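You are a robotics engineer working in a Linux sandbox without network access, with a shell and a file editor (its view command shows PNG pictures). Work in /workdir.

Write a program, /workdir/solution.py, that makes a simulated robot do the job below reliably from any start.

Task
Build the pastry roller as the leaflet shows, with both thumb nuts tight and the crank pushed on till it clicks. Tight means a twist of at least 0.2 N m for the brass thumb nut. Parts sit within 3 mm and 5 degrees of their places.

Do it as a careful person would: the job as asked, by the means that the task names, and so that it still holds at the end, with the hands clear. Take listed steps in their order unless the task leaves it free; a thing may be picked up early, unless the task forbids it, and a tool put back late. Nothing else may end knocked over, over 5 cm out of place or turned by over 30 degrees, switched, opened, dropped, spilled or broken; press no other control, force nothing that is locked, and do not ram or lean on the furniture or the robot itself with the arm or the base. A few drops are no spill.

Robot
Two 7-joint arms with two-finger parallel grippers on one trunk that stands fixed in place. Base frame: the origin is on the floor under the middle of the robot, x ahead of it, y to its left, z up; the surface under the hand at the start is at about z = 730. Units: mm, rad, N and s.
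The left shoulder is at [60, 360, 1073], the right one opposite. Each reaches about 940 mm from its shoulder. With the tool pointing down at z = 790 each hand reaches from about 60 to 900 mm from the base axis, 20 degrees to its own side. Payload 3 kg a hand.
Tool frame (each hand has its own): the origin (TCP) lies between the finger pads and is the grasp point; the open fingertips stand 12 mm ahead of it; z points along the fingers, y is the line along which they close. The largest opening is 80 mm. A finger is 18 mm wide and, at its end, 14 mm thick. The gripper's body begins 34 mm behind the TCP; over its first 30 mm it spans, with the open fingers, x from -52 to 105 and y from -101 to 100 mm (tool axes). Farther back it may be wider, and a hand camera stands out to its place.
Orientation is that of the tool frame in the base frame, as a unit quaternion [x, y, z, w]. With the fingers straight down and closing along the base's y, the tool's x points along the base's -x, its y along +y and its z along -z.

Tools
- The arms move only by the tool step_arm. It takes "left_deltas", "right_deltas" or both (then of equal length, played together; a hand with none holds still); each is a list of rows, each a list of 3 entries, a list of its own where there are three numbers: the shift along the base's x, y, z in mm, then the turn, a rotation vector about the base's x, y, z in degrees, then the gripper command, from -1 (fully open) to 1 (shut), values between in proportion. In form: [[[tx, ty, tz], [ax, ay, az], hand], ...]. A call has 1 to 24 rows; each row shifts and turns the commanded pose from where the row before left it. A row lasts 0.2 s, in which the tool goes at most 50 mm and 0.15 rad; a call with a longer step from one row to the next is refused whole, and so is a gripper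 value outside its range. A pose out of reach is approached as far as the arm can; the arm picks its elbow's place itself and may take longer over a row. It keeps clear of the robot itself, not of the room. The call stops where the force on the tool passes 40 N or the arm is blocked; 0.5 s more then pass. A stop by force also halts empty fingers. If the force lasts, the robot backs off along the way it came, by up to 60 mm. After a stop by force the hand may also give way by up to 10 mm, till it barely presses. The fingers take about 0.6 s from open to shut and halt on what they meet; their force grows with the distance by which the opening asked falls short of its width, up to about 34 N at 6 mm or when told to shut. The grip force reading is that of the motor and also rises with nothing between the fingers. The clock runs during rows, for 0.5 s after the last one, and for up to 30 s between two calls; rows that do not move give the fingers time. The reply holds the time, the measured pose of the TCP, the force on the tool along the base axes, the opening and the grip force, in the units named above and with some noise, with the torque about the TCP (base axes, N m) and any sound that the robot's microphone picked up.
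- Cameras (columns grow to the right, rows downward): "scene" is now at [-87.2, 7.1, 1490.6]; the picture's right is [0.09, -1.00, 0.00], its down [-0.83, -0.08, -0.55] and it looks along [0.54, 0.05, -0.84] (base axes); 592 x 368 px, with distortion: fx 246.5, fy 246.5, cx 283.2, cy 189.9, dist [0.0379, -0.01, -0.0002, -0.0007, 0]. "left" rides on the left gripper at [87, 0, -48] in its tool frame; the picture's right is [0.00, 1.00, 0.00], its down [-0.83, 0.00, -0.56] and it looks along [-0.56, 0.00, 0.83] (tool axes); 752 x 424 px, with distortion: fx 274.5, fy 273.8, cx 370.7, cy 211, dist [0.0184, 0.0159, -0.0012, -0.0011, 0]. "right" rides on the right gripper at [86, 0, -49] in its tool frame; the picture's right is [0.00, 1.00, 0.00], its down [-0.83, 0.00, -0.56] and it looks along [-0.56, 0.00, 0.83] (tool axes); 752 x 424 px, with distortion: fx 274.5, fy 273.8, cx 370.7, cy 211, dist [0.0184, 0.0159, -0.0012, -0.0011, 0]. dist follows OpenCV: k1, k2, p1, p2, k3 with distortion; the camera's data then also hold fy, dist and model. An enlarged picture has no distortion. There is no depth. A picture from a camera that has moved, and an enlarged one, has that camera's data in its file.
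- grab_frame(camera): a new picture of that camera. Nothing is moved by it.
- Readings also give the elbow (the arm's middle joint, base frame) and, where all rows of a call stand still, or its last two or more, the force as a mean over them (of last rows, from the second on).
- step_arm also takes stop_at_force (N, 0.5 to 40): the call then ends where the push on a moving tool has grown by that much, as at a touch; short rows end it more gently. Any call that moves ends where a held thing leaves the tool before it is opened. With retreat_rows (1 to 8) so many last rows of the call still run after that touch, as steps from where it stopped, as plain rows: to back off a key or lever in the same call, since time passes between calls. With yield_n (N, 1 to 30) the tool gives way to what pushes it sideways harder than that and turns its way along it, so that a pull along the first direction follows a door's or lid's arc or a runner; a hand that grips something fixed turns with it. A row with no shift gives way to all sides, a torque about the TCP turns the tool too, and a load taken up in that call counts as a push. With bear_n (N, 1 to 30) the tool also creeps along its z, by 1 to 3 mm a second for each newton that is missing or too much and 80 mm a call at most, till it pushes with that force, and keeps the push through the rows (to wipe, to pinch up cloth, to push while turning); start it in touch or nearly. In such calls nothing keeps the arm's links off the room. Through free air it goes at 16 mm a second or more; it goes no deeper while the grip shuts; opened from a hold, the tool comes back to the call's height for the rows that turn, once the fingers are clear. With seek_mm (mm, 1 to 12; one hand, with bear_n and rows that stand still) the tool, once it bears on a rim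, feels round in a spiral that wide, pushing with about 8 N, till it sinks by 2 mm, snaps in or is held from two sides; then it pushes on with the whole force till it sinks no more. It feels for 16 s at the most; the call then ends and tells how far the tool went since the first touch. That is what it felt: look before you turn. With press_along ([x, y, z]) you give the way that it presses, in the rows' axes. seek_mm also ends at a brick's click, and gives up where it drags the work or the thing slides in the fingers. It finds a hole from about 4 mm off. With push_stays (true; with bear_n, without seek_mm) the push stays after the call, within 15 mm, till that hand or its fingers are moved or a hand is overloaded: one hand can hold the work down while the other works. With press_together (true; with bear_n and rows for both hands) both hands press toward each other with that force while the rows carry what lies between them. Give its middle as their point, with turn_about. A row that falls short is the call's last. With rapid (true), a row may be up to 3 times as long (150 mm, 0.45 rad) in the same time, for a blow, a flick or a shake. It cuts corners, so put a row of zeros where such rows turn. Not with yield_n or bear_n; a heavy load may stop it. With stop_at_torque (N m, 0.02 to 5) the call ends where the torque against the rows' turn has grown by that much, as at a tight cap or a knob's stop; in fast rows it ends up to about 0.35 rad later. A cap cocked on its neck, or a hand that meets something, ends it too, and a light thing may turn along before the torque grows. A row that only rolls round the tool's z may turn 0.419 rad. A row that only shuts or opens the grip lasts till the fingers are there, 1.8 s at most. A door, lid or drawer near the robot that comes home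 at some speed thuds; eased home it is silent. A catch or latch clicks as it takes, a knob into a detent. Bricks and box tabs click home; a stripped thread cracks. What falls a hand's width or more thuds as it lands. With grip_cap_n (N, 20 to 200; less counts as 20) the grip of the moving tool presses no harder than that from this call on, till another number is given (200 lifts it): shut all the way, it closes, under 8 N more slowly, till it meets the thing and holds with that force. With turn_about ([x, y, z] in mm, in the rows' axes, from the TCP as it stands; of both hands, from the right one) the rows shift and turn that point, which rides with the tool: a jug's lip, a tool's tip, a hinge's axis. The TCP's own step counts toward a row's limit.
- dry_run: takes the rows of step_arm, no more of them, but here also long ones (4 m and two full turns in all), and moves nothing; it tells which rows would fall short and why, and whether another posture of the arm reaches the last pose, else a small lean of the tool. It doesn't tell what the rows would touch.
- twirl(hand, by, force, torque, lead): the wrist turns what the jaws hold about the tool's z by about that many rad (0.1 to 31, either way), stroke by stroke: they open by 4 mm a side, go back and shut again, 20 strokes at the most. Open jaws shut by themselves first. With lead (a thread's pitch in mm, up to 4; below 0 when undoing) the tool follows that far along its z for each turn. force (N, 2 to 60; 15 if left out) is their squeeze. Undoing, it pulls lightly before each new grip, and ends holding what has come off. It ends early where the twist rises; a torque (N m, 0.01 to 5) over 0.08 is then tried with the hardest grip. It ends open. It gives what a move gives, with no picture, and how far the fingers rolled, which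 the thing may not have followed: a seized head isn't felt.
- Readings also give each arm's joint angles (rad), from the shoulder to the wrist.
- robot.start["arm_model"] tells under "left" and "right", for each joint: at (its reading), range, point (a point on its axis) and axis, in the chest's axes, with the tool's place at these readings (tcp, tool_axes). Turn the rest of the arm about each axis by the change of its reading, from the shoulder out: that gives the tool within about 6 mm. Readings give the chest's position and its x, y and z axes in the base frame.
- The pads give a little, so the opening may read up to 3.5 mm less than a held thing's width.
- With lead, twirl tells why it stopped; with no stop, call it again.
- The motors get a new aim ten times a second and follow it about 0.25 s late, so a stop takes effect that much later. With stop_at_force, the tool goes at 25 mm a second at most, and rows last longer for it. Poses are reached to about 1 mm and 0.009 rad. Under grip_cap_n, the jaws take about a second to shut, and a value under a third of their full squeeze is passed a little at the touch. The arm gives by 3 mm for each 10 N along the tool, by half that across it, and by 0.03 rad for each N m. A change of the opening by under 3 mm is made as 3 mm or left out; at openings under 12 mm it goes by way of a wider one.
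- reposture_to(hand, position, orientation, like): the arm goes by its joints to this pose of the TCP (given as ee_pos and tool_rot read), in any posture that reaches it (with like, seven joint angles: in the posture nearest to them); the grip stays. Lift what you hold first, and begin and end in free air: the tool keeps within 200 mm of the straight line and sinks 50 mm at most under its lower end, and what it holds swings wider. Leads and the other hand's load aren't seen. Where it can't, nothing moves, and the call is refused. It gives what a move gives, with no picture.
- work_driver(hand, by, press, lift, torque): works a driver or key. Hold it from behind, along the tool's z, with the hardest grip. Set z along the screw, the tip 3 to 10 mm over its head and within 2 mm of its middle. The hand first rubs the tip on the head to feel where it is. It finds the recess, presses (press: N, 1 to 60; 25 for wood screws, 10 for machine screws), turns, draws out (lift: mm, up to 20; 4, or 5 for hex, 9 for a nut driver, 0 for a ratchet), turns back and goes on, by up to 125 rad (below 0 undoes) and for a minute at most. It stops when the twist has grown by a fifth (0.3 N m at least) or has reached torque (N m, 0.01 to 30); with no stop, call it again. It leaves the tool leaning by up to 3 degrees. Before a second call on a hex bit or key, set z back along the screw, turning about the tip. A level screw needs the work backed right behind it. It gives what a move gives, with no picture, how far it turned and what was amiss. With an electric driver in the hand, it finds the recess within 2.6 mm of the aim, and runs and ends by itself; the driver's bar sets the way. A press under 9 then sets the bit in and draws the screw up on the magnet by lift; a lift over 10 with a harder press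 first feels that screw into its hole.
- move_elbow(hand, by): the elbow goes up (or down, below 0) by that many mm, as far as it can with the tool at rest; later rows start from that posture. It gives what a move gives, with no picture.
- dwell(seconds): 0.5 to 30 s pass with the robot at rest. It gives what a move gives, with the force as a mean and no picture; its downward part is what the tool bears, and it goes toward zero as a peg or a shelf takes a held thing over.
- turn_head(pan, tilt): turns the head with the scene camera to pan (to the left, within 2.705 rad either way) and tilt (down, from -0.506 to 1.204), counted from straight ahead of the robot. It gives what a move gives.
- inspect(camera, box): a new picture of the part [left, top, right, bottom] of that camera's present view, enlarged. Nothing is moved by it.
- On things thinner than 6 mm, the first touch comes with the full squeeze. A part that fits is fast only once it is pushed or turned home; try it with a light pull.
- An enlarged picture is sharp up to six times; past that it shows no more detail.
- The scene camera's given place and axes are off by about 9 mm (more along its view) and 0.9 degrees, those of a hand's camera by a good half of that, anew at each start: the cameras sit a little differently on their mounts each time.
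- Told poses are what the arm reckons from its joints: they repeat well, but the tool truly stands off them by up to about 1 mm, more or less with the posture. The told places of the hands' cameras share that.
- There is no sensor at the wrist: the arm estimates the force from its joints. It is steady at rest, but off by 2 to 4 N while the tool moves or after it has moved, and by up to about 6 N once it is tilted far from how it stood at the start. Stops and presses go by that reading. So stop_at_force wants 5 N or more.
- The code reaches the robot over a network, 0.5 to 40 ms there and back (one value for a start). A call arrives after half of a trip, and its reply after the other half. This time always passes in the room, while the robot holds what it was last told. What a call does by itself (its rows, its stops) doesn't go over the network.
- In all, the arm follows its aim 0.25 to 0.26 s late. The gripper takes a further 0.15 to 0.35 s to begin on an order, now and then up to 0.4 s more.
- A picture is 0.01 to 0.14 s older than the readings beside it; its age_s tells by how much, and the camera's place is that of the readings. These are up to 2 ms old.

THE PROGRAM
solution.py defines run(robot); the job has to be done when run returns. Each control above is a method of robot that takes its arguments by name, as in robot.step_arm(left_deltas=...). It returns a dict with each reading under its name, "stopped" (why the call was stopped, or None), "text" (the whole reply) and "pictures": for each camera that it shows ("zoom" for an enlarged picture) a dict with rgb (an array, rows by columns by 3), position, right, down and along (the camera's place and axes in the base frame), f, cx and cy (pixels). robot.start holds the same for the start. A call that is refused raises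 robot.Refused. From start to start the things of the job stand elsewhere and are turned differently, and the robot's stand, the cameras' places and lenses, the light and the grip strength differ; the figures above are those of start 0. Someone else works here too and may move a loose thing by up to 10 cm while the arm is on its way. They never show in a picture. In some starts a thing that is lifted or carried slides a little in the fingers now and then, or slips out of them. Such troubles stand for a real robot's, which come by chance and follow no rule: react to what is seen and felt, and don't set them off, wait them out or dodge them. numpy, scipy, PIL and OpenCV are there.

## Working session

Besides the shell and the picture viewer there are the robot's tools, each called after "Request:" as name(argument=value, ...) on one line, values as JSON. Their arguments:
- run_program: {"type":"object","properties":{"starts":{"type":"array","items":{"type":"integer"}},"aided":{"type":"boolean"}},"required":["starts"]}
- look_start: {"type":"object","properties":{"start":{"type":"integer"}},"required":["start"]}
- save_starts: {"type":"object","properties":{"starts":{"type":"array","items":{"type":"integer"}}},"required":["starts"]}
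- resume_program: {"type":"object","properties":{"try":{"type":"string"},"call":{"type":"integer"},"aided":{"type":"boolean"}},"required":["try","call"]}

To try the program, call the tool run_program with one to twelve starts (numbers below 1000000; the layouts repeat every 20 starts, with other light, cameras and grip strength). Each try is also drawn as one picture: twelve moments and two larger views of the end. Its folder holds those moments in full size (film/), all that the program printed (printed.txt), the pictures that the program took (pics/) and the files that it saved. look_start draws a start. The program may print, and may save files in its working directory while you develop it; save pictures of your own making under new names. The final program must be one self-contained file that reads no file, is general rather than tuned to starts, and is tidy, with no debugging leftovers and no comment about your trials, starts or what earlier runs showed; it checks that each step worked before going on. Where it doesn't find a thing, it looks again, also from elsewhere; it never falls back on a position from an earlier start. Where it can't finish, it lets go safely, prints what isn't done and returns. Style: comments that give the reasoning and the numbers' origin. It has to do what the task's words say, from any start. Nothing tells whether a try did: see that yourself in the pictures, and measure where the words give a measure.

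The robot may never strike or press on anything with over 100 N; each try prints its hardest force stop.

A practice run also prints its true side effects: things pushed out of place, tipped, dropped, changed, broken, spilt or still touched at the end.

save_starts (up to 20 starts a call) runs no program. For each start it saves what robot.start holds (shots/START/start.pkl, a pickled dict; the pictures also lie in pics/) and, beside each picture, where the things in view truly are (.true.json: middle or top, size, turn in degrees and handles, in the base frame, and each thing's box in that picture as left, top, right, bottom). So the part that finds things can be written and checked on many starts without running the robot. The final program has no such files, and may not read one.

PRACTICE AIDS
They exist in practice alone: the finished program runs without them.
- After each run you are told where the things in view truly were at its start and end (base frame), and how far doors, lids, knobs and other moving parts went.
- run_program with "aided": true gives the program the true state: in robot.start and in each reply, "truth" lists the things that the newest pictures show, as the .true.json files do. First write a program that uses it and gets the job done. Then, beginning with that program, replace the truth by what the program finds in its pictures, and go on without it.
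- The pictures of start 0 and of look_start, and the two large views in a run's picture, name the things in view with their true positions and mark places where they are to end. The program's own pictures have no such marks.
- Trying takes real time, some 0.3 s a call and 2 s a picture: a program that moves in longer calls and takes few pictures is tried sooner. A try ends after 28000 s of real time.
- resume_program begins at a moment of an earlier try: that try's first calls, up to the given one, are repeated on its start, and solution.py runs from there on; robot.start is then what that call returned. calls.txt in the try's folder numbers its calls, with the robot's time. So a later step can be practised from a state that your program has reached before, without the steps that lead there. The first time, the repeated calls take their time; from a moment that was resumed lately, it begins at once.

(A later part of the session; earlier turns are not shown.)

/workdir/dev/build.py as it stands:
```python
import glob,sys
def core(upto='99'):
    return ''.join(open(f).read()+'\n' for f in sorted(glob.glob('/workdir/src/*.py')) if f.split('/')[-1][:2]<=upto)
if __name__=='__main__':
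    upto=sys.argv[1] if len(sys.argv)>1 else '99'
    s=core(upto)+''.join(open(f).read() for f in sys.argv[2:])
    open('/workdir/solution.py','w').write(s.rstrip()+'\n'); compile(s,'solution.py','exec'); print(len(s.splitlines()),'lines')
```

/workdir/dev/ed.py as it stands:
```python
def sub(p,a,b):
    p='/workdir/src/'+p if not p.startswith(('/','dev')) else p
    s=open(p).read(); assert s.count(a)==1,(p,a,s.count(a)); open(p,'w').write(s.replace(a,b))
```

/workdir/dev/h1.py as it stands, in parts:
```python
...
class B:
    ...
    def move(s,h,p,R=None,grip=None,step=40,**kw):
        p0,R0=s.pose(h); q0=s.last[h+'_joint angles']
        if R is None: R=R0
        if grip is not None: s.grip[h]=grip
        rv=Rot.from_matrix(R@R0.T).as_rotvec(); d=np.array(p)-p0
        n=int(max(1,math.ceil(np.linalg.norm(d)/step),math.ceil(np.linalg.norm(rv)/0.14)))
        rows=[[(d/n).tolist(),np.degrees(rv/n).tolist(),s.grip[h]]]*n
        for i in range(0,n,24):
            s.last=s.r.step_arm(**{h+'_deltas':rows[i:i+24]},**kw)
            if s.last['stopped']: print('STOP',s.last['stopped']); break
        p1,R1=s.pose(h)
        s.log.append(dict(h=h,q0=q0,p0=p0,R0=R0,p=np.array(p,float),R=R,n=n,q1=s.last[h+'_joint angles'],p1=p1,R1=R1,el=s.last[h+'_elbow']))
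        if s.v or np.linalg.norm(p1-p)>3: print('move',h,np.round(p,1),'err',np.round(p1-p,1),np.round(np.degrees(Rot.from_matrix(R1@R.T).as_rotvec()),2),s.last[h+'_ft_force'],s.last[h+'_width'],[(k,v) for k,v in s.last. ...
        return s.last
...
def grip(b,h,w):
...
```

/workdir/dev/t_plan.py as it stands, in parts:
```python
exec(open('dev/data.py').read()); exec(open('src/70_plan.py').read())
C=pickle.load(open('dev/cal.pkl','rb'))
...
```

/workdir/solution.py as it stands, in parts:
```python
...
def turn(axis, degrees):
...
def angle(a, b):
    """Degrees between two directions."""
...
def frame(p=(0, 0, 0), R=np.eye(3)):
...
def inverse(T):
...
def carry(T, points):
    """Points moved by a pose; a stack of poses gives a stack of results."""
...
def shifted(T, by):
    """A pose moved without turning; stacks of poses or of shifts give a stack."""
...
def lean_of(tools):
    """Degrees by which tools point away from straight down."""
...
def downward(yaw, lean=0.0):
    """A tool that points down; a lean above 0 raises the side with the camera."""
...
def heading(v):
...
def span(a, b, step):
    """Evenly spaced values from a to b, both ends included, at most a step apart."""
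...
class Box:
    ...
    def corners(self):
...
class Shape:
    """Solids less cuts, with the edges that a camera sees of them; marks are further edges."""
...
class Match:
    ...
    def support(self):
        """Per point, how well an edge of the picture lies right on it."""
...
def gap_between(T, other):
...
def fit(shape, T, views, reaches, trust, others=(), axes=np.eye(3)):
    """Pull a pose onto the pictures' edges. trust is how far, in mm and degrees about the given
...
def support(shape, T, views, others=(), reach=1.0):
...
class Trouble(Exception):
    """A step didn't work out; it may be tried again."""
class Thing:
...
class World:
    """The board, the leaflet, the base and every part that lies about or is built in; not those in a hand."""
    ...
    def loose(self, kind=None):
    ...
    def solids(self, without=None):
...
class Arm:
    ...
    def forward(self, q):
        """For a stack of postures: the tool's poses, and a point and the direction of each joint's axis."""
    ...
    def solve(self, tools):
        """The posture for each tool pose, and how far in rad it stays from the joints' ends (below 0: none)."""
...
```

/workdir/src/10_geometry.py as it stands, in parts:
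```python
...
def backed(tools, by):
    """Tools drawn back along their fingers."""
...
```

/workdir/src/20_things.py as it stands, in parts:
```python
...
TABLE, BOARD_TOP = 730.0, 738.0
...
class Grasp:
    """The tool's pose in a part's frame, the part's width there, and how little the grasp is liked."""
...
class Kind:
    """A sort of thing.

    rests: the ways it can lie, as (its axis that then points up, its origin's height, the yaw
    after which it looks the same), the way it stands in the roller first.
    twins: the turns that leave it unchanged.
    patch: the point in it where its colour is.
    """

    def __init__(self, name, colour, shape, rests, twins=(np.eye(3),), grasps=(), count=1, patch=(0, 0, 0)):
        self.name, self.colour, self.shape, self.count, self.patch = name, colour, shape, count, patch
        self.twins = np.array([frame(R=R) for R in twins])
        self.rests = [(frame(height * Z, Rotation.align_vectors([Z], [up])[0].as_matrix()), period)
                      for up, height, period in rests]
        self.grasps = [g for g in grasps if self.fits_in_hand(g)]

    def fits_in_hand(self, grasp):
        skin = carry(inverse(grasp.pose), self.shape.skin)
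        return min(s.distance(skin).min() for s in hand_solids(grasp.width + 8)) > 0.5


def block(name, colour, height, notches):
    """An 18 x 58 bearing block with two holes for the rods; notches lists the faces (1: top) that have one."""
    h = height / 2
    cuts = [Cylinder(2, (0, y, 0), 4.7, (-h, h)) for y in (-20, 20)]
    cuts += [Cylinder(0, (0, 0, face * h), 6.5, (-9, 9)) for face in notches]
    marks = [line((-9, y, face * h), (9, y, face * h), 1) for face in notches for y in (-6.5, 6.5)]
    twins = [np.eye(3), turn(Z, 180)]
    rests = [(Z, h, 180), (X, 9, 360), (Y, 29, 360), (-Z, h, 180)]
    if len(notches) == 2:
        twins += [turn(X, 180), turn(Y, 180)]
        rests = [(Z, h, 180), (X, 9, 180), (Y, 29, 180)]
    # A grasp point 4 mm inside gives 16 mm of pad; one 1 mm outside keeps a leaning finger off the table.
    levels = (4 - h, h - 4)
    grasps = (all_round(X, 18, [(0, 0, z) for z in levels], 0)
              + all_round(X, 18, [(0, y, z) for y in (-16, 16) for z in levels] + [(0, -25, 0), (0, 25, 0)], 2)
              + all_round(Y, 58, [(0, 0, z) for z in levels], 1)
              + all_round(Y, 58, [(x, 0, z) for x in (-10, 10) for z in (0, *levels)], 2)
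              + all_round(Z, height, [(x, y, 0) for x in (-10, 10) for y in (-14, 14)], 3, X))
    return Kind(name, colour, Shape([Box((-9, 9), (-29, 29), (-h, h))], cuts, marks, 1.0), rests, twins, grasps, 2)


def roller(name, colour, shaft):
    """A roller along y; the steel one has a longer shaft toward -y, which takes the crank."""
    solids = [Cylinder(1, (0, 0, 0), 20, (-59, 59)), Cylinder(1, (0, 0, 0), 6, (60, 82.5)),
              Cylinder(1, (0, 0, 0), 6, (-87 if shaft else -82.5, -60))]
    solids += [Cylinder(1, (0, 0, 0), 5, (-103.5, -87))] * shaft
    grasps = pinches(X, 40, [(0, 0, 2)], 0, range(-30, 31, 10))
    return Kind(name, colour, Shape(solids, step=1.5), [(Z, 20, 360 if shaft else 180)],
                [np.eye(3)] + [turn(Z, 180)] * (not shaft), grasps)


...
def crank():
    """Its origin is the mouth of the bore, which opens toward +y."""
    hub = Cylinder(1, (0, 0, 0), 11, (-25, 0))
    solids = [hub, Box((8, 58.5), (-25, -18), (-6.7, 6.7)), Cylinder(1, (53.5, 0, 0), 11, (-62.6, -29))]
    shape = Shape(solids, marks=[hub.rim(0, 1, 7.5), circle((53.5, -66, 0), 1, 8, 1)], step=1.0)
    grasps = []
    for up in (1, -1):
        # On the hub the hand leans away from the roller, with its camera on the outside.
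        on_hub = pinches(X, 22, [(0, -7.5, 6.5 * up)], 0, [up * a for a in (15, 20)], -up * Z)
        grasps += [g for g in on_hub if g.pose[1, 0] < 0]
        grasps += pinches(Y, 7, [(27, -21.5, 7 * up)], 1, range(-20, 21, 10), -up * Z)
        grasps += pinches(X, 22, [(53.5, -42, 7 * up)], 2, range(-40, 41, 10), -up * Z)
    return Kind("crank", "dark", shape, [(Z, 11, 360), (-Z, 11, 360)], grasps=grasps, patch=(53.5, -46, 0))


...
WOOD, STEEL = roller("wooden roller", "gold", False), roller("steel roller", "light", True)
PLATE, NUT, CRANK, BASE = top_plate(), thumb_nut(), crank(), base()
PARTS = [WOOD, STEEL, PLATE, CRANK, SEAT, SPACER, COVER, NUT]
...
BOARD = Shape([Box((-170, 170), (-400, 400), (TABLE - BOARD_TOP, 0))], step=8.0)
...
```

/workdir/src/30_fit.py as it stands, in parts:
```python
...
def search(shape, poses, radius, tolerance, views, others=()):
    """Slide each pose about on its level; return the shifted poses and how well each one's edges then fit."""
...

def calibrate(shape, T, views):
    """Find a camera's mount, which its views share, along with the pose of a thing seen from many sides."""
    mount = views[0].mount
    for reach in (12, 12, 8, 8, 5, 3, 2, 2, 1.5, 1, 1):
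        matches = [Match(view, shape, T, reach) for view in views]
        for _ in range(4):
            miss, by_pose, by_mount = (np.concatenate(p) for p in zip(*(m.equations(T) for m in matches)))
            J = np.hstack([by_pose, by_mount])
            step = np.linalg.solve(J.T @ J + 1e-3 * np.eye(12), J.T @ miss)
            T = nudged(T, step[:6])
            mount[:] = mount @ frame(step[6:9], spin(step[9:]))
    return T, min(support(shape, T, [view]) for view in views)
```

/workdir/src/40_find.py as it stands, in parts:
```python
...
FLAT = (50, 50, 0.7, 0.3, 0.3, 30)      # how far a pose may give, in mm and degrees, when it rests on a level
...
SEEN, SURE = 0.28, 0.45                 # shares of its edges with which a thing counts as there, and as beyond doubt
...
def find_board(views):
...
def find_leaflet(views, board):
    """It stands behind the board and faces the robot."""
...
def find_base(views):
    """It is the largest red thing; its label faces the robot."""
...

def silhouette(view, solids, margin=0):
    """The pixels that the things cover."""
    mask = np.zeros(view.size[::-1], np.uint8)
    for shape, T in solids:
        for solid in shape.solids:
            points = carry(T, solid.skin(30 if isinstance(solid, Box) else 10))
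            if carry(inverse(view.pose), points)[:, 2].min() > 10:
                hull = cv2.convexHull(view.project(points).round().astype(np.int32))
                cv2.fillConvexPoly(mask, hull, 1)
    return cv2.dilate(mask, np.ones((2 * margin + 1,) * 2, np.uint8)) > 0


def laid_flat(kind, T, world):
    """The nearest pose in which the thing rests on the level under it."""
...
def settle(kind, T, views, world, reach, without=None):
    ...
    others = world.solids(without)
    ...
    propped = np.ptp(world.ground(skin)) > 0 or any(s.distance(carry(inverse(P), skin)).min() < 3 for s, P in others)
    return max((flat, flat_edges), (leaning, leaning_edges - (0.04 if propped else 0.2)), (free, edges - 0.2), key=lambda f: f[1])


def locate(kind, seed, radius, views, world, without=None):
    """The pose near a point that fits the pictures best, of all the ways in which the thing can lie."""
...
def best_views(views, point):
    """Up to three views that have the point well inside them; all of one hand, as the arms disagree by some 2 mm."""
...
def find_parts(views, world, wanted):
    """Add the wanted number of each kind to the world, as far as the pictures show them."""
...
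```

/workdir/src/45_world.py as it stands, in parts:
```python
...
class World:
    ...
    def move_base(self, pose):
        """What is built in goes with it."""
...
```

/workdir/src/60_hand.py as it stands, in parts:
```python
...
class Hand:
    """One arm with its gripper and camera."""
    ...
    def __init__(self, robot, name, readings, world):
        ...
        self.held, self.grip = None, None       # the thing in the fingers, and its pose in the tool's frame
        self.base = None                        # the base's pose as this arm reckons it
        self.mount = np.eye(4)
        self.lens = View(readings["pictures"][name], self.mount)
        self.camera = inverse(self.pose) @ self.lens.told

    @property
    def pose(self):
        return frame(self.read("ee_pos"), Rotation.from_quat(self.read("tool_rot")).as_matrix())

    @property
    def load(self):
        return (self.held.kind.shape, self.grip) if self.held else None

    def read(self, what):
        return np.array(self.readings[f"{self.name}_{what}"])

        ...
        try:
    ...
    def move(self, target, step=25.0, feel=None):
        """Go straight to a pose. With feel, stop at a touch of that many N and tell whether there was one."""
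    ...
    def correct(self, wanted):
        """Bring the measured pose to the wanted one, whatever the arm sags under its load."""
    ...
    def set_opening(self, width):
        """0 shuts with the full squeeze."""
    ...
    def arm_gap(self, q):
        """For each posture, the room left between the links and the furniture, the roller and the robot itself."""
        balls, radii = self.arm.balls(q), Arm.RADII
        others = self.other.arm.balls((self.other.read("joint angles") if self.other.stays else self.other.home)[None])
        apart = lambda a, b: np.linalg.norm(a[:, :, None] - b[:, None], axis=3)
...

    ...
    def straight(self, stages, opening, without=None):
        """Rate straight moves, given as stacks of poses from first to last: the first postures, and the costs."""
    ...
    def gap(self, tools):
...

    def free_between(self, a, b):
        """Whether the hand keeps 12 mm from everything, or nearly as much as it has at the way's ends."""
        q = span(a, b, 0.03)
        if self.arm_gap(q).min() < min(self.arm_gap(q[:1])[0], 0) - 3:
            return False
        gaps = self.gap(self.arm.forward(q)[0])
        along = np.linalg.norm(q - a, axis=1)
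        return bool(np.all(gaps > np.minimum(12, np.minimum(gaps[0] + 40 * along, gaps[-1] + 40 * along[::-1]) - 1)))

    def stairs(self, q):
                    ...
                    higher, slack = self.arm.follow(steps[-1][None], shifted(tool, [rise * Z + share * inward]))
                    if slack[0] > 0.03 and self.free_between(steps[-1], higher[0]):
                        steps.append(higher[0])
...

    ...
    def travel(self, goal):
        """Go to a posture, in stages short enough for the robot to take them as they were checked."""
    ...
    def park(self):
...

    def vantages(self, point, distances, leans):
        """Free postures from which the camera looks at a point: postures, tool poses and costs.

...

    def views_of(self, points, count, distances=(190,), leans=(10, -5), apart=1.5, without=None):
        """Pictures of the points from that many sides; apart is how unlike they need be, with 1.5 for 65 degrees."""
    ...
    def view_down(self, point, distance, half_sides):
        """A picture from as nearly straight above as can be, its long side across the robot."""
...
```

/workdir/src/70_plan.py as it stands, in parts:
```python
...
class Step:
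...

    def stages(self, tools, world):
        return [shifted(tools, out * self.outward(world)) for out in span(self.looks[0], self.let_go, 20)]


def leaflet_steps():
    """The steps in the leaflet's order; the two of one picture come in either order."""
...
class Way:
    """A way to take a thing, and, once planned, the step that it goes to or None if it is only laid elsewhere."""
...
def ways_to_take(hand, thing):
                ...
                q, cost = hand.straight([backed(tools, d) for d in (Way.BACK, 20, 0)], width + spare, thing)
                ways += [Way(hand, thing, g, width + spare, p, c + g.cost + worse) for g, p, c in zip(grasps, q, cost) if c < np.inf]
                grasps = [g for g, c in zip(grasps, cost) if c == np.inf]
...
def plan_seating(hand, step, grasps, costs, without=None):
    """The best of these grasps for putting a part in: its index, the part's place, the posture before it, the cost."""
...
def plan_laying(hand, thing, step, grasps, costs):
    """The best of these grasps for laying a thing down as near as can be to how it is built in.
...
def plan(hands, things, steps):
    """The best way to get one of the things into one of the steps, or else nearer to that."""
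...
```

```bash
cd /workdir; export OMP_NUM_THREADS=1; python - <<'E'
exec(open('dev/ed.py').read())
p='60_hand.py'
sub(p,'''        self.base = None                        # the base's pose as this arm reckons it
''','''        self.failed = []                        # tool poses at which a grasp went wrong
''')
sub(p,'''    def read(self, what):''','''    @property
    def grasp(self):
        return Grasp(inverse(self.grip), float(self.read("width")) + 1, 0)

    @property
    def holds(self):
        """No part is thinner than 7 mm where it is taken."""
        return self.opening == 0 and self.read("width") > 3

    def read(self, what):''')
sub(p,'''    def free_between(self, a, b):
        """Whether the hand keeps 12 mm from everything, or nearly as much as it has at the way's ends."""
        q = span(a, b, 0.03)
        if self.arm_gap(q).min() < min(self.arm_gap(q[:1])[0], 0) - 3:
            return False
        gaps = self.gap(self.arm.forward(q)[0])
        along = np.linalg.norm(q - a, axis=1)
        return bool(np.all(gaps > np.minimum(12, np.minimum(gaps[0] + 40 * along, gaps[-1] + 40 * along[::-1]) - 1)))
''','''    def free_between(self, a, b, stair=False):
        """Whether the hand keeps 12 mm from everything; near the way's ends, nearly as much as it has there.

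        On a stair, which is short and straight, it need only come no nearer than it was at first.
        """
        q = span(a, b, 0.03)
        if self.arm_gap(q).min() < min(self.arm_gap(q[:1])[0], 0) - 3:
            return False
        gaps = self.gap(self.arm.forward(q)[0])
        along = np.linalg.norm(q - a, axis=1)
        needed = min(gaps[0], 5) if stair else np.minimum(gaps[0] + 40 * along, gaps[-1] + 40 * along[::-1])
        return bool(np.all(gaps > np.minimum(12, needed - 1)))
''')
sub(p,"self.free_between(steps[-1], higher[0]):","self.free_between(steps[-1], higher[0], True):")
sub(p,'''    def vantages(self''','''    def look_at_load(self, more=()):
        """Find how the thing sits in the fingers; the picture also takes in the further points."""
        if not self.holds:
            raise Trouble(f"the {self.held.kind.name} has slipped out")
        shape, tool = self.held.kind.shape, self.pose
        view = self.picture(np.vstack([carry(tool @ self.grip, shape.skin), *more]))

        def fitted(x, z, degrees):
            # The pads centre it and square it up; between them it can slide and tip.
            slid = tool @ frame((x, 0, z), turn(Y, degrees)) @ self.grip
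            return fit(shape, slid, [view], (4, 3, 2, 1.5), (6, 0.5, 6, 1.5, 12, 1.5), self.world.solids(), tool[:3, :3])

        pose, edges = fitted(0, 0, 0)
        if edges < SURE:
            slides = itertools.product((-6, 0, 6), (0, 6), (-24, -12, 0, 12, 24))
            pose, edges = max([(pose, edges + 0.03)] + [fitted(*slide) for slide in slides], key=lambda f: f[1])
        if edges < SEEN:
            raise Trouble(f"the {self.held.kind.name} isn't seen in the fingers")
        self.grip = inverse(tool) @ pose
        return view

    def vantages(self''')
p='70_plan.py'
sub(p,'''                ways += [Way(''','''                for failed in hand.failed:
                    cost += 4 * (np.abs((tools - failed) * [20, 20, 20, 1]).max((1, 2)) < 8)
                ways += [Way(''')
p='40_find.py'
sub(p,'''def silhouette(''','''def follow_base(views, world, load=()):
    """Fit the base anew. If it isn't where it was, someone has moved it, by 100 mm at most."""
    level = frame((*world.base.place[:2], BOARD_TOP), turn(Z, heading(world.base.pose[:3, 0])))
    pose, edges = fit(BASE.shape, level, views, (5, 3, 2, 1.5), FLAT, world.solids(world.base) + list(load))
    if edges < SEEN:
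        poses, scores = search(BASE.shape, [level @ frame(R=turn(Z, yaw)) for yaw in range(-45, 46, 5)], 110, 5, views, load)
        world.move_base(fit(BASE.shape, poses[scores.argmax()], views, (10, 6, 4), FLAT, load)[0])
        pose, edges = fit(BASE.shape, world.base.pose, views, (3, 2, 1.5), FLAT, world.solids(world.base) + list(load))
    world.move_base(pose if edges > SEEN else level)
    if edges < SEEN:
        raise Trouble("the base isn't seen where it was")


def silhouette(''')
p='70_plan.py'
sub(p,'''    def stages(self, tools, world):''','''    def miss(self, pose, world):
        """How far a part is out along its way and off to the side, in mm, and by how many degrees it is askew."""
        local = inverse(world.base.pose) @ pose
        off = local[:3, 3] - self.places[0, :3, 3]
        axes = [self.kind.axis] if self.kind.axis is not None else [X, Y]
        askew = min(max(angle(local[:3, :3] @ a, place[:3, :3] @ a) for a in axes) for place in self.places)
        return off @ self.way, np.linalg.norm(np.cross(off, self.way)), askew

    def sought(self, views, world):
        """The pose, at the place or on the way to it, that fits the pictures best, and the share of its edges there."""
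        shape, others, base = self.kind.shape, world.solids(self.thing), world.base.pose
        place = base @ self.places[0]
        if self.kind is CRANK:
            place = max((place @ frame(R=turn(Y, a)) for a in range(0, 360, 3)), key=lambda T: support(shape, T, views, others, 4))
        poses = shifted(place, np.arange(0, self.looks[0] - 13, 2.0)[:, None] * self.outward(world))
        pose = max(poses, key=lambda T: support(shape, T, views, others, 2.5))
        trust = np.where(np.r_[self.way, self.way] == 0, (0.7, 0.7, 0.7, 2, 2, 2), 4)
        return fit(shape, pose, views, (3, 2, 1.5), trust, others, base[:3, :3])

    def stages(self, tools, world):''')
p='20_things.py'
sub(p,'''    patch: the point in it where its colour is.
''','''    patch: the point in it where its colour is.
    axis: the one about which it may be turned at will once it is built in.
''')
sub(p,'''count=1, patch=(0, 0, 0)):
        self.name, self.colour, self.shape, self.count, self.patch = name, colour, shape, count, patch
''','''count=1, patch=(0, 0, 0), axis=None):
        self.name, self.colour, self.shape, self.count, self.patch, self.axis = name, colour, shape, count, patch, axis
''')
sub(p,"* (not shaft), grasps)","* (not shaft), grasps, axis=Y)")
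sub(p,"twins, grasps, 2)\n\n\ndef crank","twins, grasps, 2, axis=Z)\n\n\ndef crank")
sub(p,"patch=(53.5, -46, 0))","patch=(53.5, -46, 0), axis=Y)")
sub(p,'''    return Kind(name, colour, Shape(solids, step=1.5), [(Z, 20, 360 if shaft else 180)],
                [np.eye(3)] + [turn(Z, 180)] * (not shaft), grasps, axis=Y)''','''    twins = [np.eye(3)] + [turn(Z, 180)] * (not shaft)
    return Kind(name, colour, Shape(solids, step=1.5), [(Z, 20, 360 if shaft else 180)], twins, grasps, axis=Y)''')
p='40_find.py'
sub(p,'''    return max((flat, flat_edges), (leaning, leaning_edges - (0.04 if propped else 0.2)), (free, edges - 0.2), key=lambda f: f[1])
''','''    pose, edges = max((flat, flat_edges), (leaning, leaning_edges - (0.04 if propped else 0.2)), (free, edges - 0.2), key=lambda f: f[1])
    if kind in (WOOD, STEEL):       # a roller's turn about its axis means nothing
        pose = pose @ frame(R=turn(Y, math.degrees(math.atan2(pose[2, 0], pose[2, 2]))))
    return pose, edges
''')
E
cat > src/80_job.py <<'E'

# ---------------------------------------------------------------- the job

TOUCH = 7.0     # N; the force reading is off by up to 4 N in a move


class Job:
    def __init__(self, robot):
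        self.world, readings = World(), dict(robot.start)
        self.hands = self.left, self.right = [Hand(robot, name, readings, self.world) for name in ("left", "right")]
        self.left.other, self.right.other = self.right, self.left
        self.groups, self.surveys = leaflet_steps(), 0

    # ---- getting to know the bench

    def overview(self, x, y):
        views = []
        for hand in self.hands:
            for lean in (25, -5):
                hand.travel(hand.arm.solve(frame((x, y * hand.side, 1110), downward(0, lean))[None])[0][0])
                views.append(hand.picture())
        return views

    def get_bearings(self, x, y):
        """Find the furniture and the base, and on the base how each camera sits on its mount."""
        world = self.world
        views = self.overview(x, y)
        world.board = find_board(views)
        world.leaflet = find_leaflet(views, world.board)
        world.base = Thing(BASE, find_base(views), True)
        world.things = [world.base]
        for hand in self.hands[::-1]:
            hand.mount[:] = np.eye(4)
            around = hand.views_of(world.base.skin, 8, (220, 340), (34, 20, 5, -10), 9, world.base)
            world.base.pose, edges = calibrate(BASE.shape, world.base.pose, around)
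            if edges < SEEN:
                raise Trouble(f"the {hand.name} camera's pictures of the base don't agree")
        world.board = fit(BOARD, world.board, views, (12, 8, 5), FLAT)[0]
        world.leaflet = find_leaflet(views, world.board)

    def survey(self):
        """Find all loose parts anew; every other time from other places, which also reach the bench's far corners."""
        world, views = self.world, []
        xs, ys = (((-95, 105), (350, 150, -50, -250, -420)), ((-150, 10, 200), (480, 260, 50, -150, -340, -470)))[self.surveys % 2]
        self.surveys += 1
        for k, y in enumerate(ys):
            for x in xs[::1 if k % 2 else -1]:
                views += (self.left if y > 0 else self.right).view_down(carry(world.board, (x, y, 10)), 310, (125, 220))
        follow_base(best_views(views, world.base.place + 150 * Z) or views, world)
        world.things = [t for t in world.things if t.built]
        find_parts(views, world, {kind: kind.count - sum(t.kind is kind for t in world.things) for kind in PARTS})

    def examine(self, hand, thing):
        """A close look from two sides tells how the thing lies."""
        world, kind = self.world, thing.kind
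        views = hand.views_of(thing.skin + np.sign(thing.skin - thing.place) * 12, 2, (150 + kind.shape.radius,), without=thing)
        pose, edges = locate(kind, carry(thing.pose, kind.patch), 12, views, world, thing)
        if edges < SEEN:
            world.things.remove(thing)
            raise Trouble(f"the {kind.name} isn't where it was")
        thing.pose, thing.examined = pose, True

    # ---- taking and laying down

    def take(self, way):
        hand, thing, world = way.hand, way.thing, self.world
        hand.set_opening(way.opening)
        hand.failed.append(thing.pose @ way.grasp.pose)
        hand.travel(way.posture)
        # Someone may have moved it while the arm was on its way.
        pose, edges = fit(thing.kind.shape, thing.pose, [hand.picture(thing.skin)], (5, 3, 2, 1.5), FLAT, world.solids(thing))
        thing.examined = False
        if edges < SEEN or np.abs(carry(pose, thing.kind.shape.skin) - thing.skin).max() > 5:
            raise Trouble(f"the {thing.kind.name} doesn't lie as it did")
        tool = pose @ way.grasp.pose
        hand.correct(backed(tool, Way.BACK))
        above = hand.aim
        try:
            if hand.move(backed(above, -Way.BACK), 4, TOUCH):
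                raise Trouble(f"the fingers met something beside the {thing.kind.name}")
            hand.set_opening(0)
            # The pads give, so the opening reads up to 3.5 mm short.
            if not -4.5 < hand.read("width") - way.grasp.width < 2:
                raise Trouble(f"the fingers didn't shut on the {thing.kind.name} as planned")
        except Trouble:
            hand.set_opening(way.opening)
            hand.move(above, 10)
            raise
        world.things.remove(thing)
        hand.held, hand.grip = thing, inverse(way.grasp.pose)
        hand.move(above, 8)
        hand.failed.pop()

    def let_go(self, hand):
        thing = hand.held
        thing.pose = hand.pose @ hand.grip
        hand.set_opening(hand.grasp.width + 12)
        hand.held = None
        return thing

    def lay_down(self, hand, step):
        """Lay the held thing on a free spot, as near as can be to how it is built in."""
        k, pose, q, _ = plan_laying(hand, hand.held, step, [hand.grasp], [0])
        if k is None:
            raise Trouble(f"there is no spot to lay the {hand.held.kind.name} on")
        hand.travel(q)
        above = hand.aim
        hand.move(shifted(above, -31 * Z), 3, TOUCH)
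        thing = self.let_go(hand)
        thing.pose = laid_flat(thing.kind, thing.pose, self.world)
        self.world.things.append(thing)
        hand.move(above, 10)

    # ---- building in

    def line_up(self, hand, step, place, out):
        """The tool pose at which the held part is over its place, as the camera sees both."""
        world = self.world
        close = hand.look_at_load([carry(shifted(world.base.pose @ place, (out - 20) * step.outward(world)), step.kind.shape.skin)])
        follow_base([close, hand.picture(world.base.skin)], world, [(step.kind.shape, hand.pose @ hand.grip)])
        return shifted(world.base.pose @ place @ inverse(hand.grip), out * step.outward(world))

    def slide_in(self, hand, step, place):
        """From the first look on, bring the part in as far as it and the hand go. Tell whether that is far enough."""
        world, outward = self.world, step.outward(self.world)
        for before, out in zip([None] + step.looks, step.looks):
            if before and hand.move(shifted(hand.aim, (out - before) * outward), 5, TOUCH):
                return False
            tool = self.line_up(hand, step, place, out)
            if np.abs(gap_between(hand.pose, tool) * np.repeat([1, 60], 3)).max() > 10:
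                return False        # so large a change is planned anew
            hand.correct(tool)
        depths = np.arange(0, out + 1.0)
        free = np.cumprod(world.gap(shifted(tool, -depths[:, None] * outward), hand.grasp.width + 12) > Hand.ROOM)
        hand.move(shifted(hand.aim, -max(free.sum() - 1, out - step.let_go) * outward), 1.5, TOUCH)
        # A part that catches on one side tips in the fingers before any force is felt.
        hand.look_at_load()
        out, aside, askew = step.miss(hand.pose @ hand.grip, world)
        return out < step.let_go + 3 and aside < 3 and askew < 5

    def seat(self, hand, step):
        world = self.world
        # If twice is not enough, what was seen must be off by more than the chamfers take up.
        for x, y in ((0, 0), (0, 0), (1.2, 0), (-1.2, 0), (0, 1.2), (0, -1.2)):
            k, place, q, _ = plan_seating(hand, step, [hand.grasp], [0])
            if k is None:
                break
            hand.travel(q)
            start, outward = hand.aim, step.outward(world)
            try:
                if self.slide_in(hand, step, shifted(place, x * X + y * np.cross(step.way, X))):
                    if step.kind is CRANK:
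                        self.click_on(hand, step)
                    self.let_go(hand)
                    return
            finally:
                if hand.held or step.kind is not CRANK:
                    hand.move(shifted(hand.aim, max((start - hand.aim)[:3, 3] @ outward, 0) * outward), 10)
                else:
                    hand.move(backed(hand.aim, 60), 10)
        raise Trouble(f"the {step.name} doesn't go in as it is held")

    def confirm(self, hand, step):
        """See whether the part is in its place, first from where the hand is; a nut rests higher, on its thread."""
        world, place = self.world, self.world.base.pose @ step.places[0]
        points = carry(shifted(place, [0 * Z, 25 * step.outward(world)]), step.kind.shape.skin).reshape(-1, 3)
        for look in (lambda: [hand.picture(points)], lambda: hand.views_of(points, 2, (150 + step.kind.shape.radius,), without=step.thing)):
            pose, edges = step.sought(look(), world)
            out, aside, askew = step.miss(pose, world)
            if edges > SEEN and out < (step.let_go + 3 if step.kind is NUT else 2.5) and aside < 2.5 and askew < 4:
                if not step.thing:
                    step.thing = Thing(step.kind, pose, True)
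                    world.things.append(step.thing)
                step.thing.pose = pose
                return out
        raise Trouble(f"the {step.name} isn't seen in its place")

    def tighten(self, step):
        """Run the nut down its thread; the twist asked for is half as much again as tight."""
        world, nut = self.world, step.thing
        # 9 mm over the nut's middle the pads span its rim, and their tips pass over the short rod beside it.
        tools = np.array([frame(nut.place + 9 * Z, downward(yaw)) for yaw in range(0, 360, 20)])
        options = []
        for hand in self.hands:
            q, cost = hand.straight([backed(tools, d) for d in (30, 0)], 38, nut)
            cost += np.abs(q[:, 6] - (hand.arm.low[6] + hand.arm.high[6]) / 2) + np.abs(q - hand.read("joint angles")).sum(1) / 4
            options.append((cost.min(), q[cost.argmin()], hand))
        cost, q, hand = min(options, key=lambda o: o[0])
        if cost == np.inf:
            raise Trouble(f"no hand can turn the {step.name}")
        hand.set_opening(38)
        hand.travel(q)
        tight = False
        try:
            for _ in range(7):
                nut.pose, edges = step.sought([hand.picture(nut.skin)], world)
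                if edges < SEEN:
                    raise Trouble(f"the {step.name} isn't seen on its rod")
                if tight:
                    if step.miss(nut.pose, world)[0] > 2.5:
                        raise Trouble(f"the {step.name} is stuck above the plate")
                    return
                upright = frame(nut.place + 9 * Z, downward(heading(-hand.pose[:3, 0])))
                hand.move(upright, 5, TOUCH)
                hand.correct(upright)
                reply = hand.call("twirl", hand=hand.name, by=31, lead=1.25, torque=0.3)
                hand.aim, tight = hand.pose, "torque asked for" in (reply["stopped"] or "")
            raise Trouble(f"the {step.name} doesn't get tight")
        finally:
            hand.move(backed(hand.aim, 30), 10)

    def click_on(self, hand, step):
        """Push the crank home while the other hand backs the roller's far end, so that the base isn't shoved."""
        base, backing, inward = self.world.base.pose, hand.other, -step.outward(self.world)
        # Leaning out by 20 degrees, the shut fingers meet the axle with their edge, 12.6 mm in from the TCP and 8.2 below.
        brace = base @ frame((0, 82.5 + 12.6, step.places[0, 2, 3] + 8.2), downward(-90, -20))
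        hand.stays = True
        try:
            q, cost = backing.straight([shifted(brace, out * inward)[None] for out in (25, 8)], 0)
            if cost[0] == np.inf:
                raise Trouble("the left hand can't back the roller")
            backing.set_opening(0)
            backing.travel(q[0])
            away = backing.aim
            try:
                backing.move(shifted(brace, 6 * inward), 5)
                self.press(hand, backing, inward)
            finally:
                backing.move(away, 5)
                backing.park()
        finally:
            hand.stays = False

    def press(self, hand, backing, inward):
        """Close in from both sides by small steps, each time with the hand that pushes less, till it clicks."""
        hand.move(shifted(hand.aim, -2 * inward), 2)
        ways = {hand: inward, backing: -inward}
        idle = {h: h.read("ft_force") @ way for h, way in ways.items()}
        pushes = lambda: {h: idle[h] - h.read("ft_force") @ way for h, way in ways.items()}
        try:
            for _ in range(45):
                # The robot itself stops at 40 N.
                weaker = min(ways, key=pushes().get)
                if pushes()[weaker] > 33:
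                    break
                weaker.move(shifted(weaker.aim, 0.8 * ways[weaker]))
                if weaker.readings.get("heard") == "snap":
                    return
            raise Trouble("the crank didn't click")
        finally:
            for _ in range(14):
                stronger = max(ways, key=pushes().get)
                if pushes()[stronger] < 4:
                    break
                stronger.move(shifted(stronger.aim, -1.2 * ways[stronger]))

    # ---- the steps

    def advance(self, steps):
        """Do the next thing toward getting one of these steps done."""
        world, kind = self.world, steps[0].kind
        for step in steps:
            if step.thing:
                self.tighten(step)
                step.done = True
                return
        if not world.loose(kind):
            self.survey()
            if not world.loose(kind):
                raise Trouble(f"no {kind.name} was found")
        try:
            way = plan(self.hands, world.loose(kind), steps)
        except Trouble:
            thing = min(world.loose(kind), key=lambda t: t.examined)
            self.examine(self.left if thing.place[1] > 0 else self.right, thing)
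            way = plan(self.hands, world.loose(kind), steps)
        if not way.thing.examined:
            self.examine(way.hand, way.thing)
            way = plan(self.hands, [way.thing], steps)
        self.take(way)
        if not way.step:
            return self.lay_down(way.hand, steps[0])
        self.seat(way.hand, way.step)
        self.confirm(way.hand, way.step)
        way.step.done = kind is not NUT

    def empty_hands(self, step):
        for hand in self.hands:
            if hand.held and hand.holds:
                self.lay_down(hand, step)
            hand.held = None

    def build(self):
        for hand in self.hands:
            hand.move(shifted(hand.aim, (-40, 0, 1110 - hand.aim[2, 3])), 45)
        attempt(self.get_bearings, ((450, 200), (400, 120), (520, 280)))
        for steps in self.groups:
            for _ in range(14):
                if todo := [step for step in steps if not step.done]:
                    try:
                        self.empty_hands(todo[0])
                        self.advance(todo)
                    except Trouble as why:
                        print(f"Trying again: {why}.")
            if not all(step.done for step in steps):
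                return

    def finish(self):
        todo = [step for steps in self.groups for step in steps if not step.done]
        if todo:
            self.empty_hands(todo[0])
        for hand in self.hands:
            hand.park()
        print("Not done: " + ", ".join(step.name for step in todo) + "." if todo else "The pastry roller is built.")


def attempt(action, variants):
    for arguments in variants:
        try:
            return action(*arguments)
        except Trouble as why:
            last = why
            print(f"Trying again: {why}.")
    raise last


def run(robot):
    job = Job(robot)
    try:
        job.build()
    except Trouble as why:
        print(f"Giving up: {why}.")
    job.finish()
E
cat > dev/x_log.py <<'E'


# ---- development only
import pickle, time, os, sys, traceback
np.set_printoptions(precision=1, suppress=True, linewidth=220)
LOGF = None; CALLS = [0]; JOB = [None]; T0 = time.time(); DEV = dict(ckpt=None, until=None)
def log(*a):
    j = JOB[0]; print(f"{CALLS[0]:4d} {j.left.readings['clock'] if j else 0:5.0f}s {time.time()-T0:5.0f}r", *a, file=LOGF, flush=True)
def f1(v): return np.round(np.asarray(v, float), 1)
_call = Hand.call
def call(self, control, **a):
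    r = _call(self, control, **a); CALLS[0] += 1
    if r.get('stopped') or r.get('heard'): log('   *', control, self.name, (r.get('stopped') or '')[:110], r.get('heard') or '', f1(self.read('ee_pos')), f1(self.read('ft_force')), r.get('fingers rolled', ''))
    elif control == 'twirl': log('   twirl', r.get('fingers rolled'), f1(self.read('ee_pos')), f1(self.read('ft_force')))
    return r
Hand.call = call
_pic = Hand.picture; VIEWS = {}
def picture(self, points=None):
    v = _pic(self, points); v.n = CALLS[0]
    VIEWS[v.n] = dict(hand=self.name, tool=self.pose, width=float(self.read('width')), mount=self.mount.copy(), truth=self.readings.get('truth'), drawn=[])
    return v
Hand.picture = picture
def remember(views, shape, T):
    name = next((k.name for k in PARTS + [BASE] if k.shape is shape), None)
    for v in views:
        if name and hasattr(v, 'n'): VIEWS[v.n]['drawn'].append((name, T.copy()))
def wrap(owner, name, after=None, before=None):
    f = getattr(owner, name) if owner else globals()[name]
    def g(*a, **k):
        b = before(*a, **k) if before else None
        try: r = f(*a, **k)
        except Trouble as e:
            if not getattr(e, 'seen', 0): e.seen = 1; log('!! TROUBLE in', name, e)
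            raise
        if after: after(r, b, *a, **k)
        return r
    if owner: setattr(owner, name, g)
    else: globals()[name] = g
LAST = {}
def _fit(r, b, shape, T, views, *a, **k): LAST['e'] = r[1]; LAST['best'] = max(LAST.get('best', 0), r[1]); LAST['n'] = LAST.get('n', 0) + 1; LAST['v'] = views
wrap(None, 'fit', _fit)
def reset(): LAST.update(best=0, n=0)
def d6(a, b): g = gap_between(a, b); return f"{f1(g[:3])} {f1(np.degrees(g[3:]))}"
wrap(None, 'calibrate', lambda r, b, *a: log('calibrate', f1(r[0][:3, 3]), f"yaw {heading(r[0][:3,0]):.1f} tilt {angle(r[0][:3,2],Z):.2f} edges {r[1]:.2f}"))
def _loc(r, b, kind, seed, radius, views, *a):
    if radius == 12: remember(views, kind.shape, r[0]); log('  locate', kind.name, f1(r[0][:3, 3]), f"tilt {angle(r[0][:3,2],Z):.0f} edges {r[1]:.2f}", [v.n for v in views])
wrap(None, 'locate', _loc)
wrap(None, 'follow_base', lambda r, b, views, w, *a: (remember(views, BASE.shape, w.base.pose), log('  base', d6(b, w.base.pose), f"edges {LAST['e']:.2f}")), lambda views, w, *a: w.base.pose.copy())
wrap(Hand, 'look_at_load', lambda r, b, h, *a: (remember([r], h.held.kind.shape, h.pose @ h.grip), log('  load', d6(b, h.grip), f"edges {LAST['best']:.2f} fits {LAST['n']} w {h.read('width')}")), lambda h, *a: (reset(), h.grip.copy())[1])
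wrap(Step, 'sought', lambda r, b, s, views, w: (remember(views, s.kind.shape, r[0]), log('  sought', s.name, f1(s.miss(r[0], w)), f"edges {r[1]:.2f}", [v.n for v in views])))
wrap(None, 'plan', lambda r, b, *a: log('plan', r.thing.kind.name, f1(r.thing.place), r.hand.name, f"w {r.grasp.width} lean {lean_of(r.thing.pose @ r.grasp.pose):.0f} cost {r.cost:.1f} ->", r.step.name if r.step else 'ASIDE'))
wrap(Job, 'survey', lambda r, b, j: log('survey', '; '.join(f"{t.kind.name[:6]} {t.place.round().astype(int)}" + (f" tilt {angle(t.pose[:3,2],Z):.0f}" if t.pose[2,2] < .99 else '') for t in j.world.loose())))
def _tk(r, b, j, way): log('  taken', f"w {way.hand.read('width')} look edges {LAST['e']:.2f}")
wrap(Job, 'take', _tk)
wrap(Job, 'slide_in', lambda r, b, j, h, s, p: log('  slide_in', r, 'miss', f1(s.miss(h.pose @ h.grip, j.world)), 'F', f1(h.read('ft_force'))))
wrap(Job, 'lay_down', lambda r, b, j, h, s: log('  laid', f1(j.world.things[-1].place)))
for _n in ('examine', 'seat', 'confirm', 'tighten', 'click_on', 'press', 'get_bearings'): wrap(Job, _n)
def snapshot(j):
    w = j.world; K = PARTS + [BASE]
    return dict(board=w.board, leaflet=w.leaflet, things=[(K.index(t.kind), t.pose, t.built, t.examined) for t in w.things], surveys=j.surveys,
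                steps=[[(s.done, w.things.index(s.thing) if s.thing in w.things else None) for s in g] for g in j.groups],
                hands=[dict(mount=h.mount.copy(), aim=h.aim, opening=h.opening, camera=h.camera, failed=list(h.failed), readings=None) for h in j.hands], calls=CALLS[0])
def restore(j, c):
    w = j.world; K = PARTS + [BASE]; w.board, w.leaflet = c['board'], c['leaflet']; w.things = []
    for k, P, b, e in c['things']: t = Thing(K[k], P, b); t.examined = e; w.things.append(t)
    w.base = w.things[0]; j.surveys = c['surveys']; CALLS[0] = c['calls']
    for g, cg in zip(j.groups, c['steps']):
        for s, (d, i) in zip(g, cg): s.done, s.thing = d, None if i is None else w.things[i]
    for h, ch in zip(j.hands, c['hands']): h.mount[:] = ch['mount']; h.aim, h.opening, h.camera, h.failed = ch['aim'], ch['opening'], ch['camera'], ch['failed']
CK = {}
class Halt(Exception): pass
def _adv(j, steps):
    CK[CALLS[0]] = snapshot(j); log('== ckpt', steps[0].kind.name)
    if DEV['until'] and steps[0].kind.name == DEV['until']: raise Halt()
wrap(Job, 'advance', None, _adv)
_run = run
def run(robot):
    global LOGF
    LOGF = open('log.txt', 'w'); init = Job.__init__; start = robot.start
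    if DEV['ckpt']:
        D = pickle.load(open(DEV['ckpt'][0], 'rb')); c = D['ck'][DEV['ckpt'][1]]
        class R:
            Refused = robot.Refused; start = {**D['start'], **{k: v for k, v in robot.start.items() if k != 'pictures'}}
            def __getattr__(s, n): return getattr(robot, n)
        start = D['start']; real = R()
        def init2(self, r):
            init(self, r); restore(self, c); JOB[0] = self
        Job.__init__ = init2; Job.get_bearings = lambda *a: None; Job.rise = lambda *a: None
    else:
        real = robot
        def init2(self, r): init(self, r); JOB[0] = self
        Job.__init__ = init2
    try: _run(real)
    except Halt: print('halted')
    except Exception: log(traceback.format_exc()); raise
    finally:
        log('end'); pickle.dump(dict(ck=CK, views=VIEWS, start=dict(start)), open('dev.pkl', 'wb'))
E
python - <<'E'
exec(open('/workdir/dev/ed.py').read())
sub('80_job.py','''    def build(self):
        for hand in self.hands:
            hand.move(shifted(hand.aim, (-40, 0, 1110 - hand.aim[2, 3])), 45)
''','''    def build(self):
        self.rise()
''')
sub('80_job.py','''    def overview(self, x, y):''','''    def rise(self):
        """Up over the leaflet's top, which is at 995."""
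        for hand in self.hands:
            hand.move(shifted(hand.aim, (-40, 0, 1110 - hand.aim[2, 3])), 45)

    def overview(self, x, y):''')
E
python dev/build.py 99 dev/x_log.py; python -c "
import solution"
```

```text
1818 lines
```

Request:
run_program(starts=[1])

```text
start 1: the program ran to its end; ended at 924 s after 534 calls; force stops 0; side effects: none; picture: runs/019_start1/film.png
truly, at the start (base frame, mm): bronze seat block middle [500.0, -149.0, 752.0], turned -96.0 degrees; bronze seat block middle [362.0, -189.0, 752.0], turned -126.0 degrees; white spacer block middle [467.0, -425.0, 757.0], turned -168.0 degrees; white spacer block middle [387.0, -35.0, 759.0], turned 154.0 degrees; black cover block middle [344.0, -113.0, 751.0], turned 58.0 degrees; black cover block middle [654.0, -369.0, 751.0], turned -48.0 degrees; wooden roller middle [611.0, 262.0, 758.0], turned -180.0 degrees; steel drive roller middle [521.0, 251.0, 758.0], turned 180.0 degrees; red top plate middle [388.0, 246.0, 750.0], turned 137.0 degrees; brass thumb nut middle [534.0, -398.0, 748.0], turned -144.0 degrees; brass thumb nut middle [386.0, -244.0, 748.0], turned -1.0 degrees; roller crank middle [422.0, -341.0, 749.0], turned 0.0 degrees; roller base middle [525.0, 7.0, 806.0], turned -90.0 degrees; green prep board middle [495.0, -13.0, 737.0], turned -90.0 degrees; roller leaflet middle [791.0, 63.0, 863.0], turned -91.0 degrees
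truly, at the end (base frame, mm): bronze seat block middle [525.0, -63.0, 768.0], turned -90.0 degrees; bronze seat block middle [525.0, 77.0, 768.0], turned -90.0 degrees; white spacer block middle [467.0, -425.0, 757.0], turned -168.0 degrees; white spacer block middle [387.0, -35.0, 759.0], turned 154.0 degrees; black cover block middle [344.0, -113.0, 751.0], turned 58.0 degrees; black cover block middle [654.0, -369.0, 751.0], turned -48.0 degrees; wooden roller middle [611.0, 262.0, 758.0], turned -180.0 degrees; steel drive roller middle [521.0, 251.0, 758.0], turned 180.0 degrees; red top plate middle [388.0, 246.0, 750.0], turned 137.0 degrees; brass thumb nut middle [534.0, -398.0, 748.0], turned -144.0 degrees; brass thumb nut middle [386.0, -244.0, 748.0], turned -1.0 degrees; roller crank middle [422.0, -341.0, 749.0], turned 0.0 degrees
Trying again: the bronze seat block doesn't lie as it did.
Trying again: the bronze seat block isn't where it was.
Trying again: stopped (right hand): the held thing left the tool; the commanded pose is now the measured one.
Trying again: the bronze seat block isn't where it was.
Trying again: the bronze seat block isn't where it was.
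Trying again: the bronze seat block isn't where it was.
Trying again: the bronze seat block isn't where it was.
Trying again: the bronze seat block isn't where it was.
Trying again: the bronze seat block isn't where it was.
Trying again: the bronze seat block isn't where it was.
Trying again: no bronze seat block was found.
Trying again: the bronze seat block isn't where it was.
Trying again: the bronze seat block isn't where it was.
Not done: right bronze seat block, wooden roller, left white spacer block, right white spacer block, steel roller, left black cover block, right black cover block, top plate, left thumb nut, right thumb nut, crank.
```

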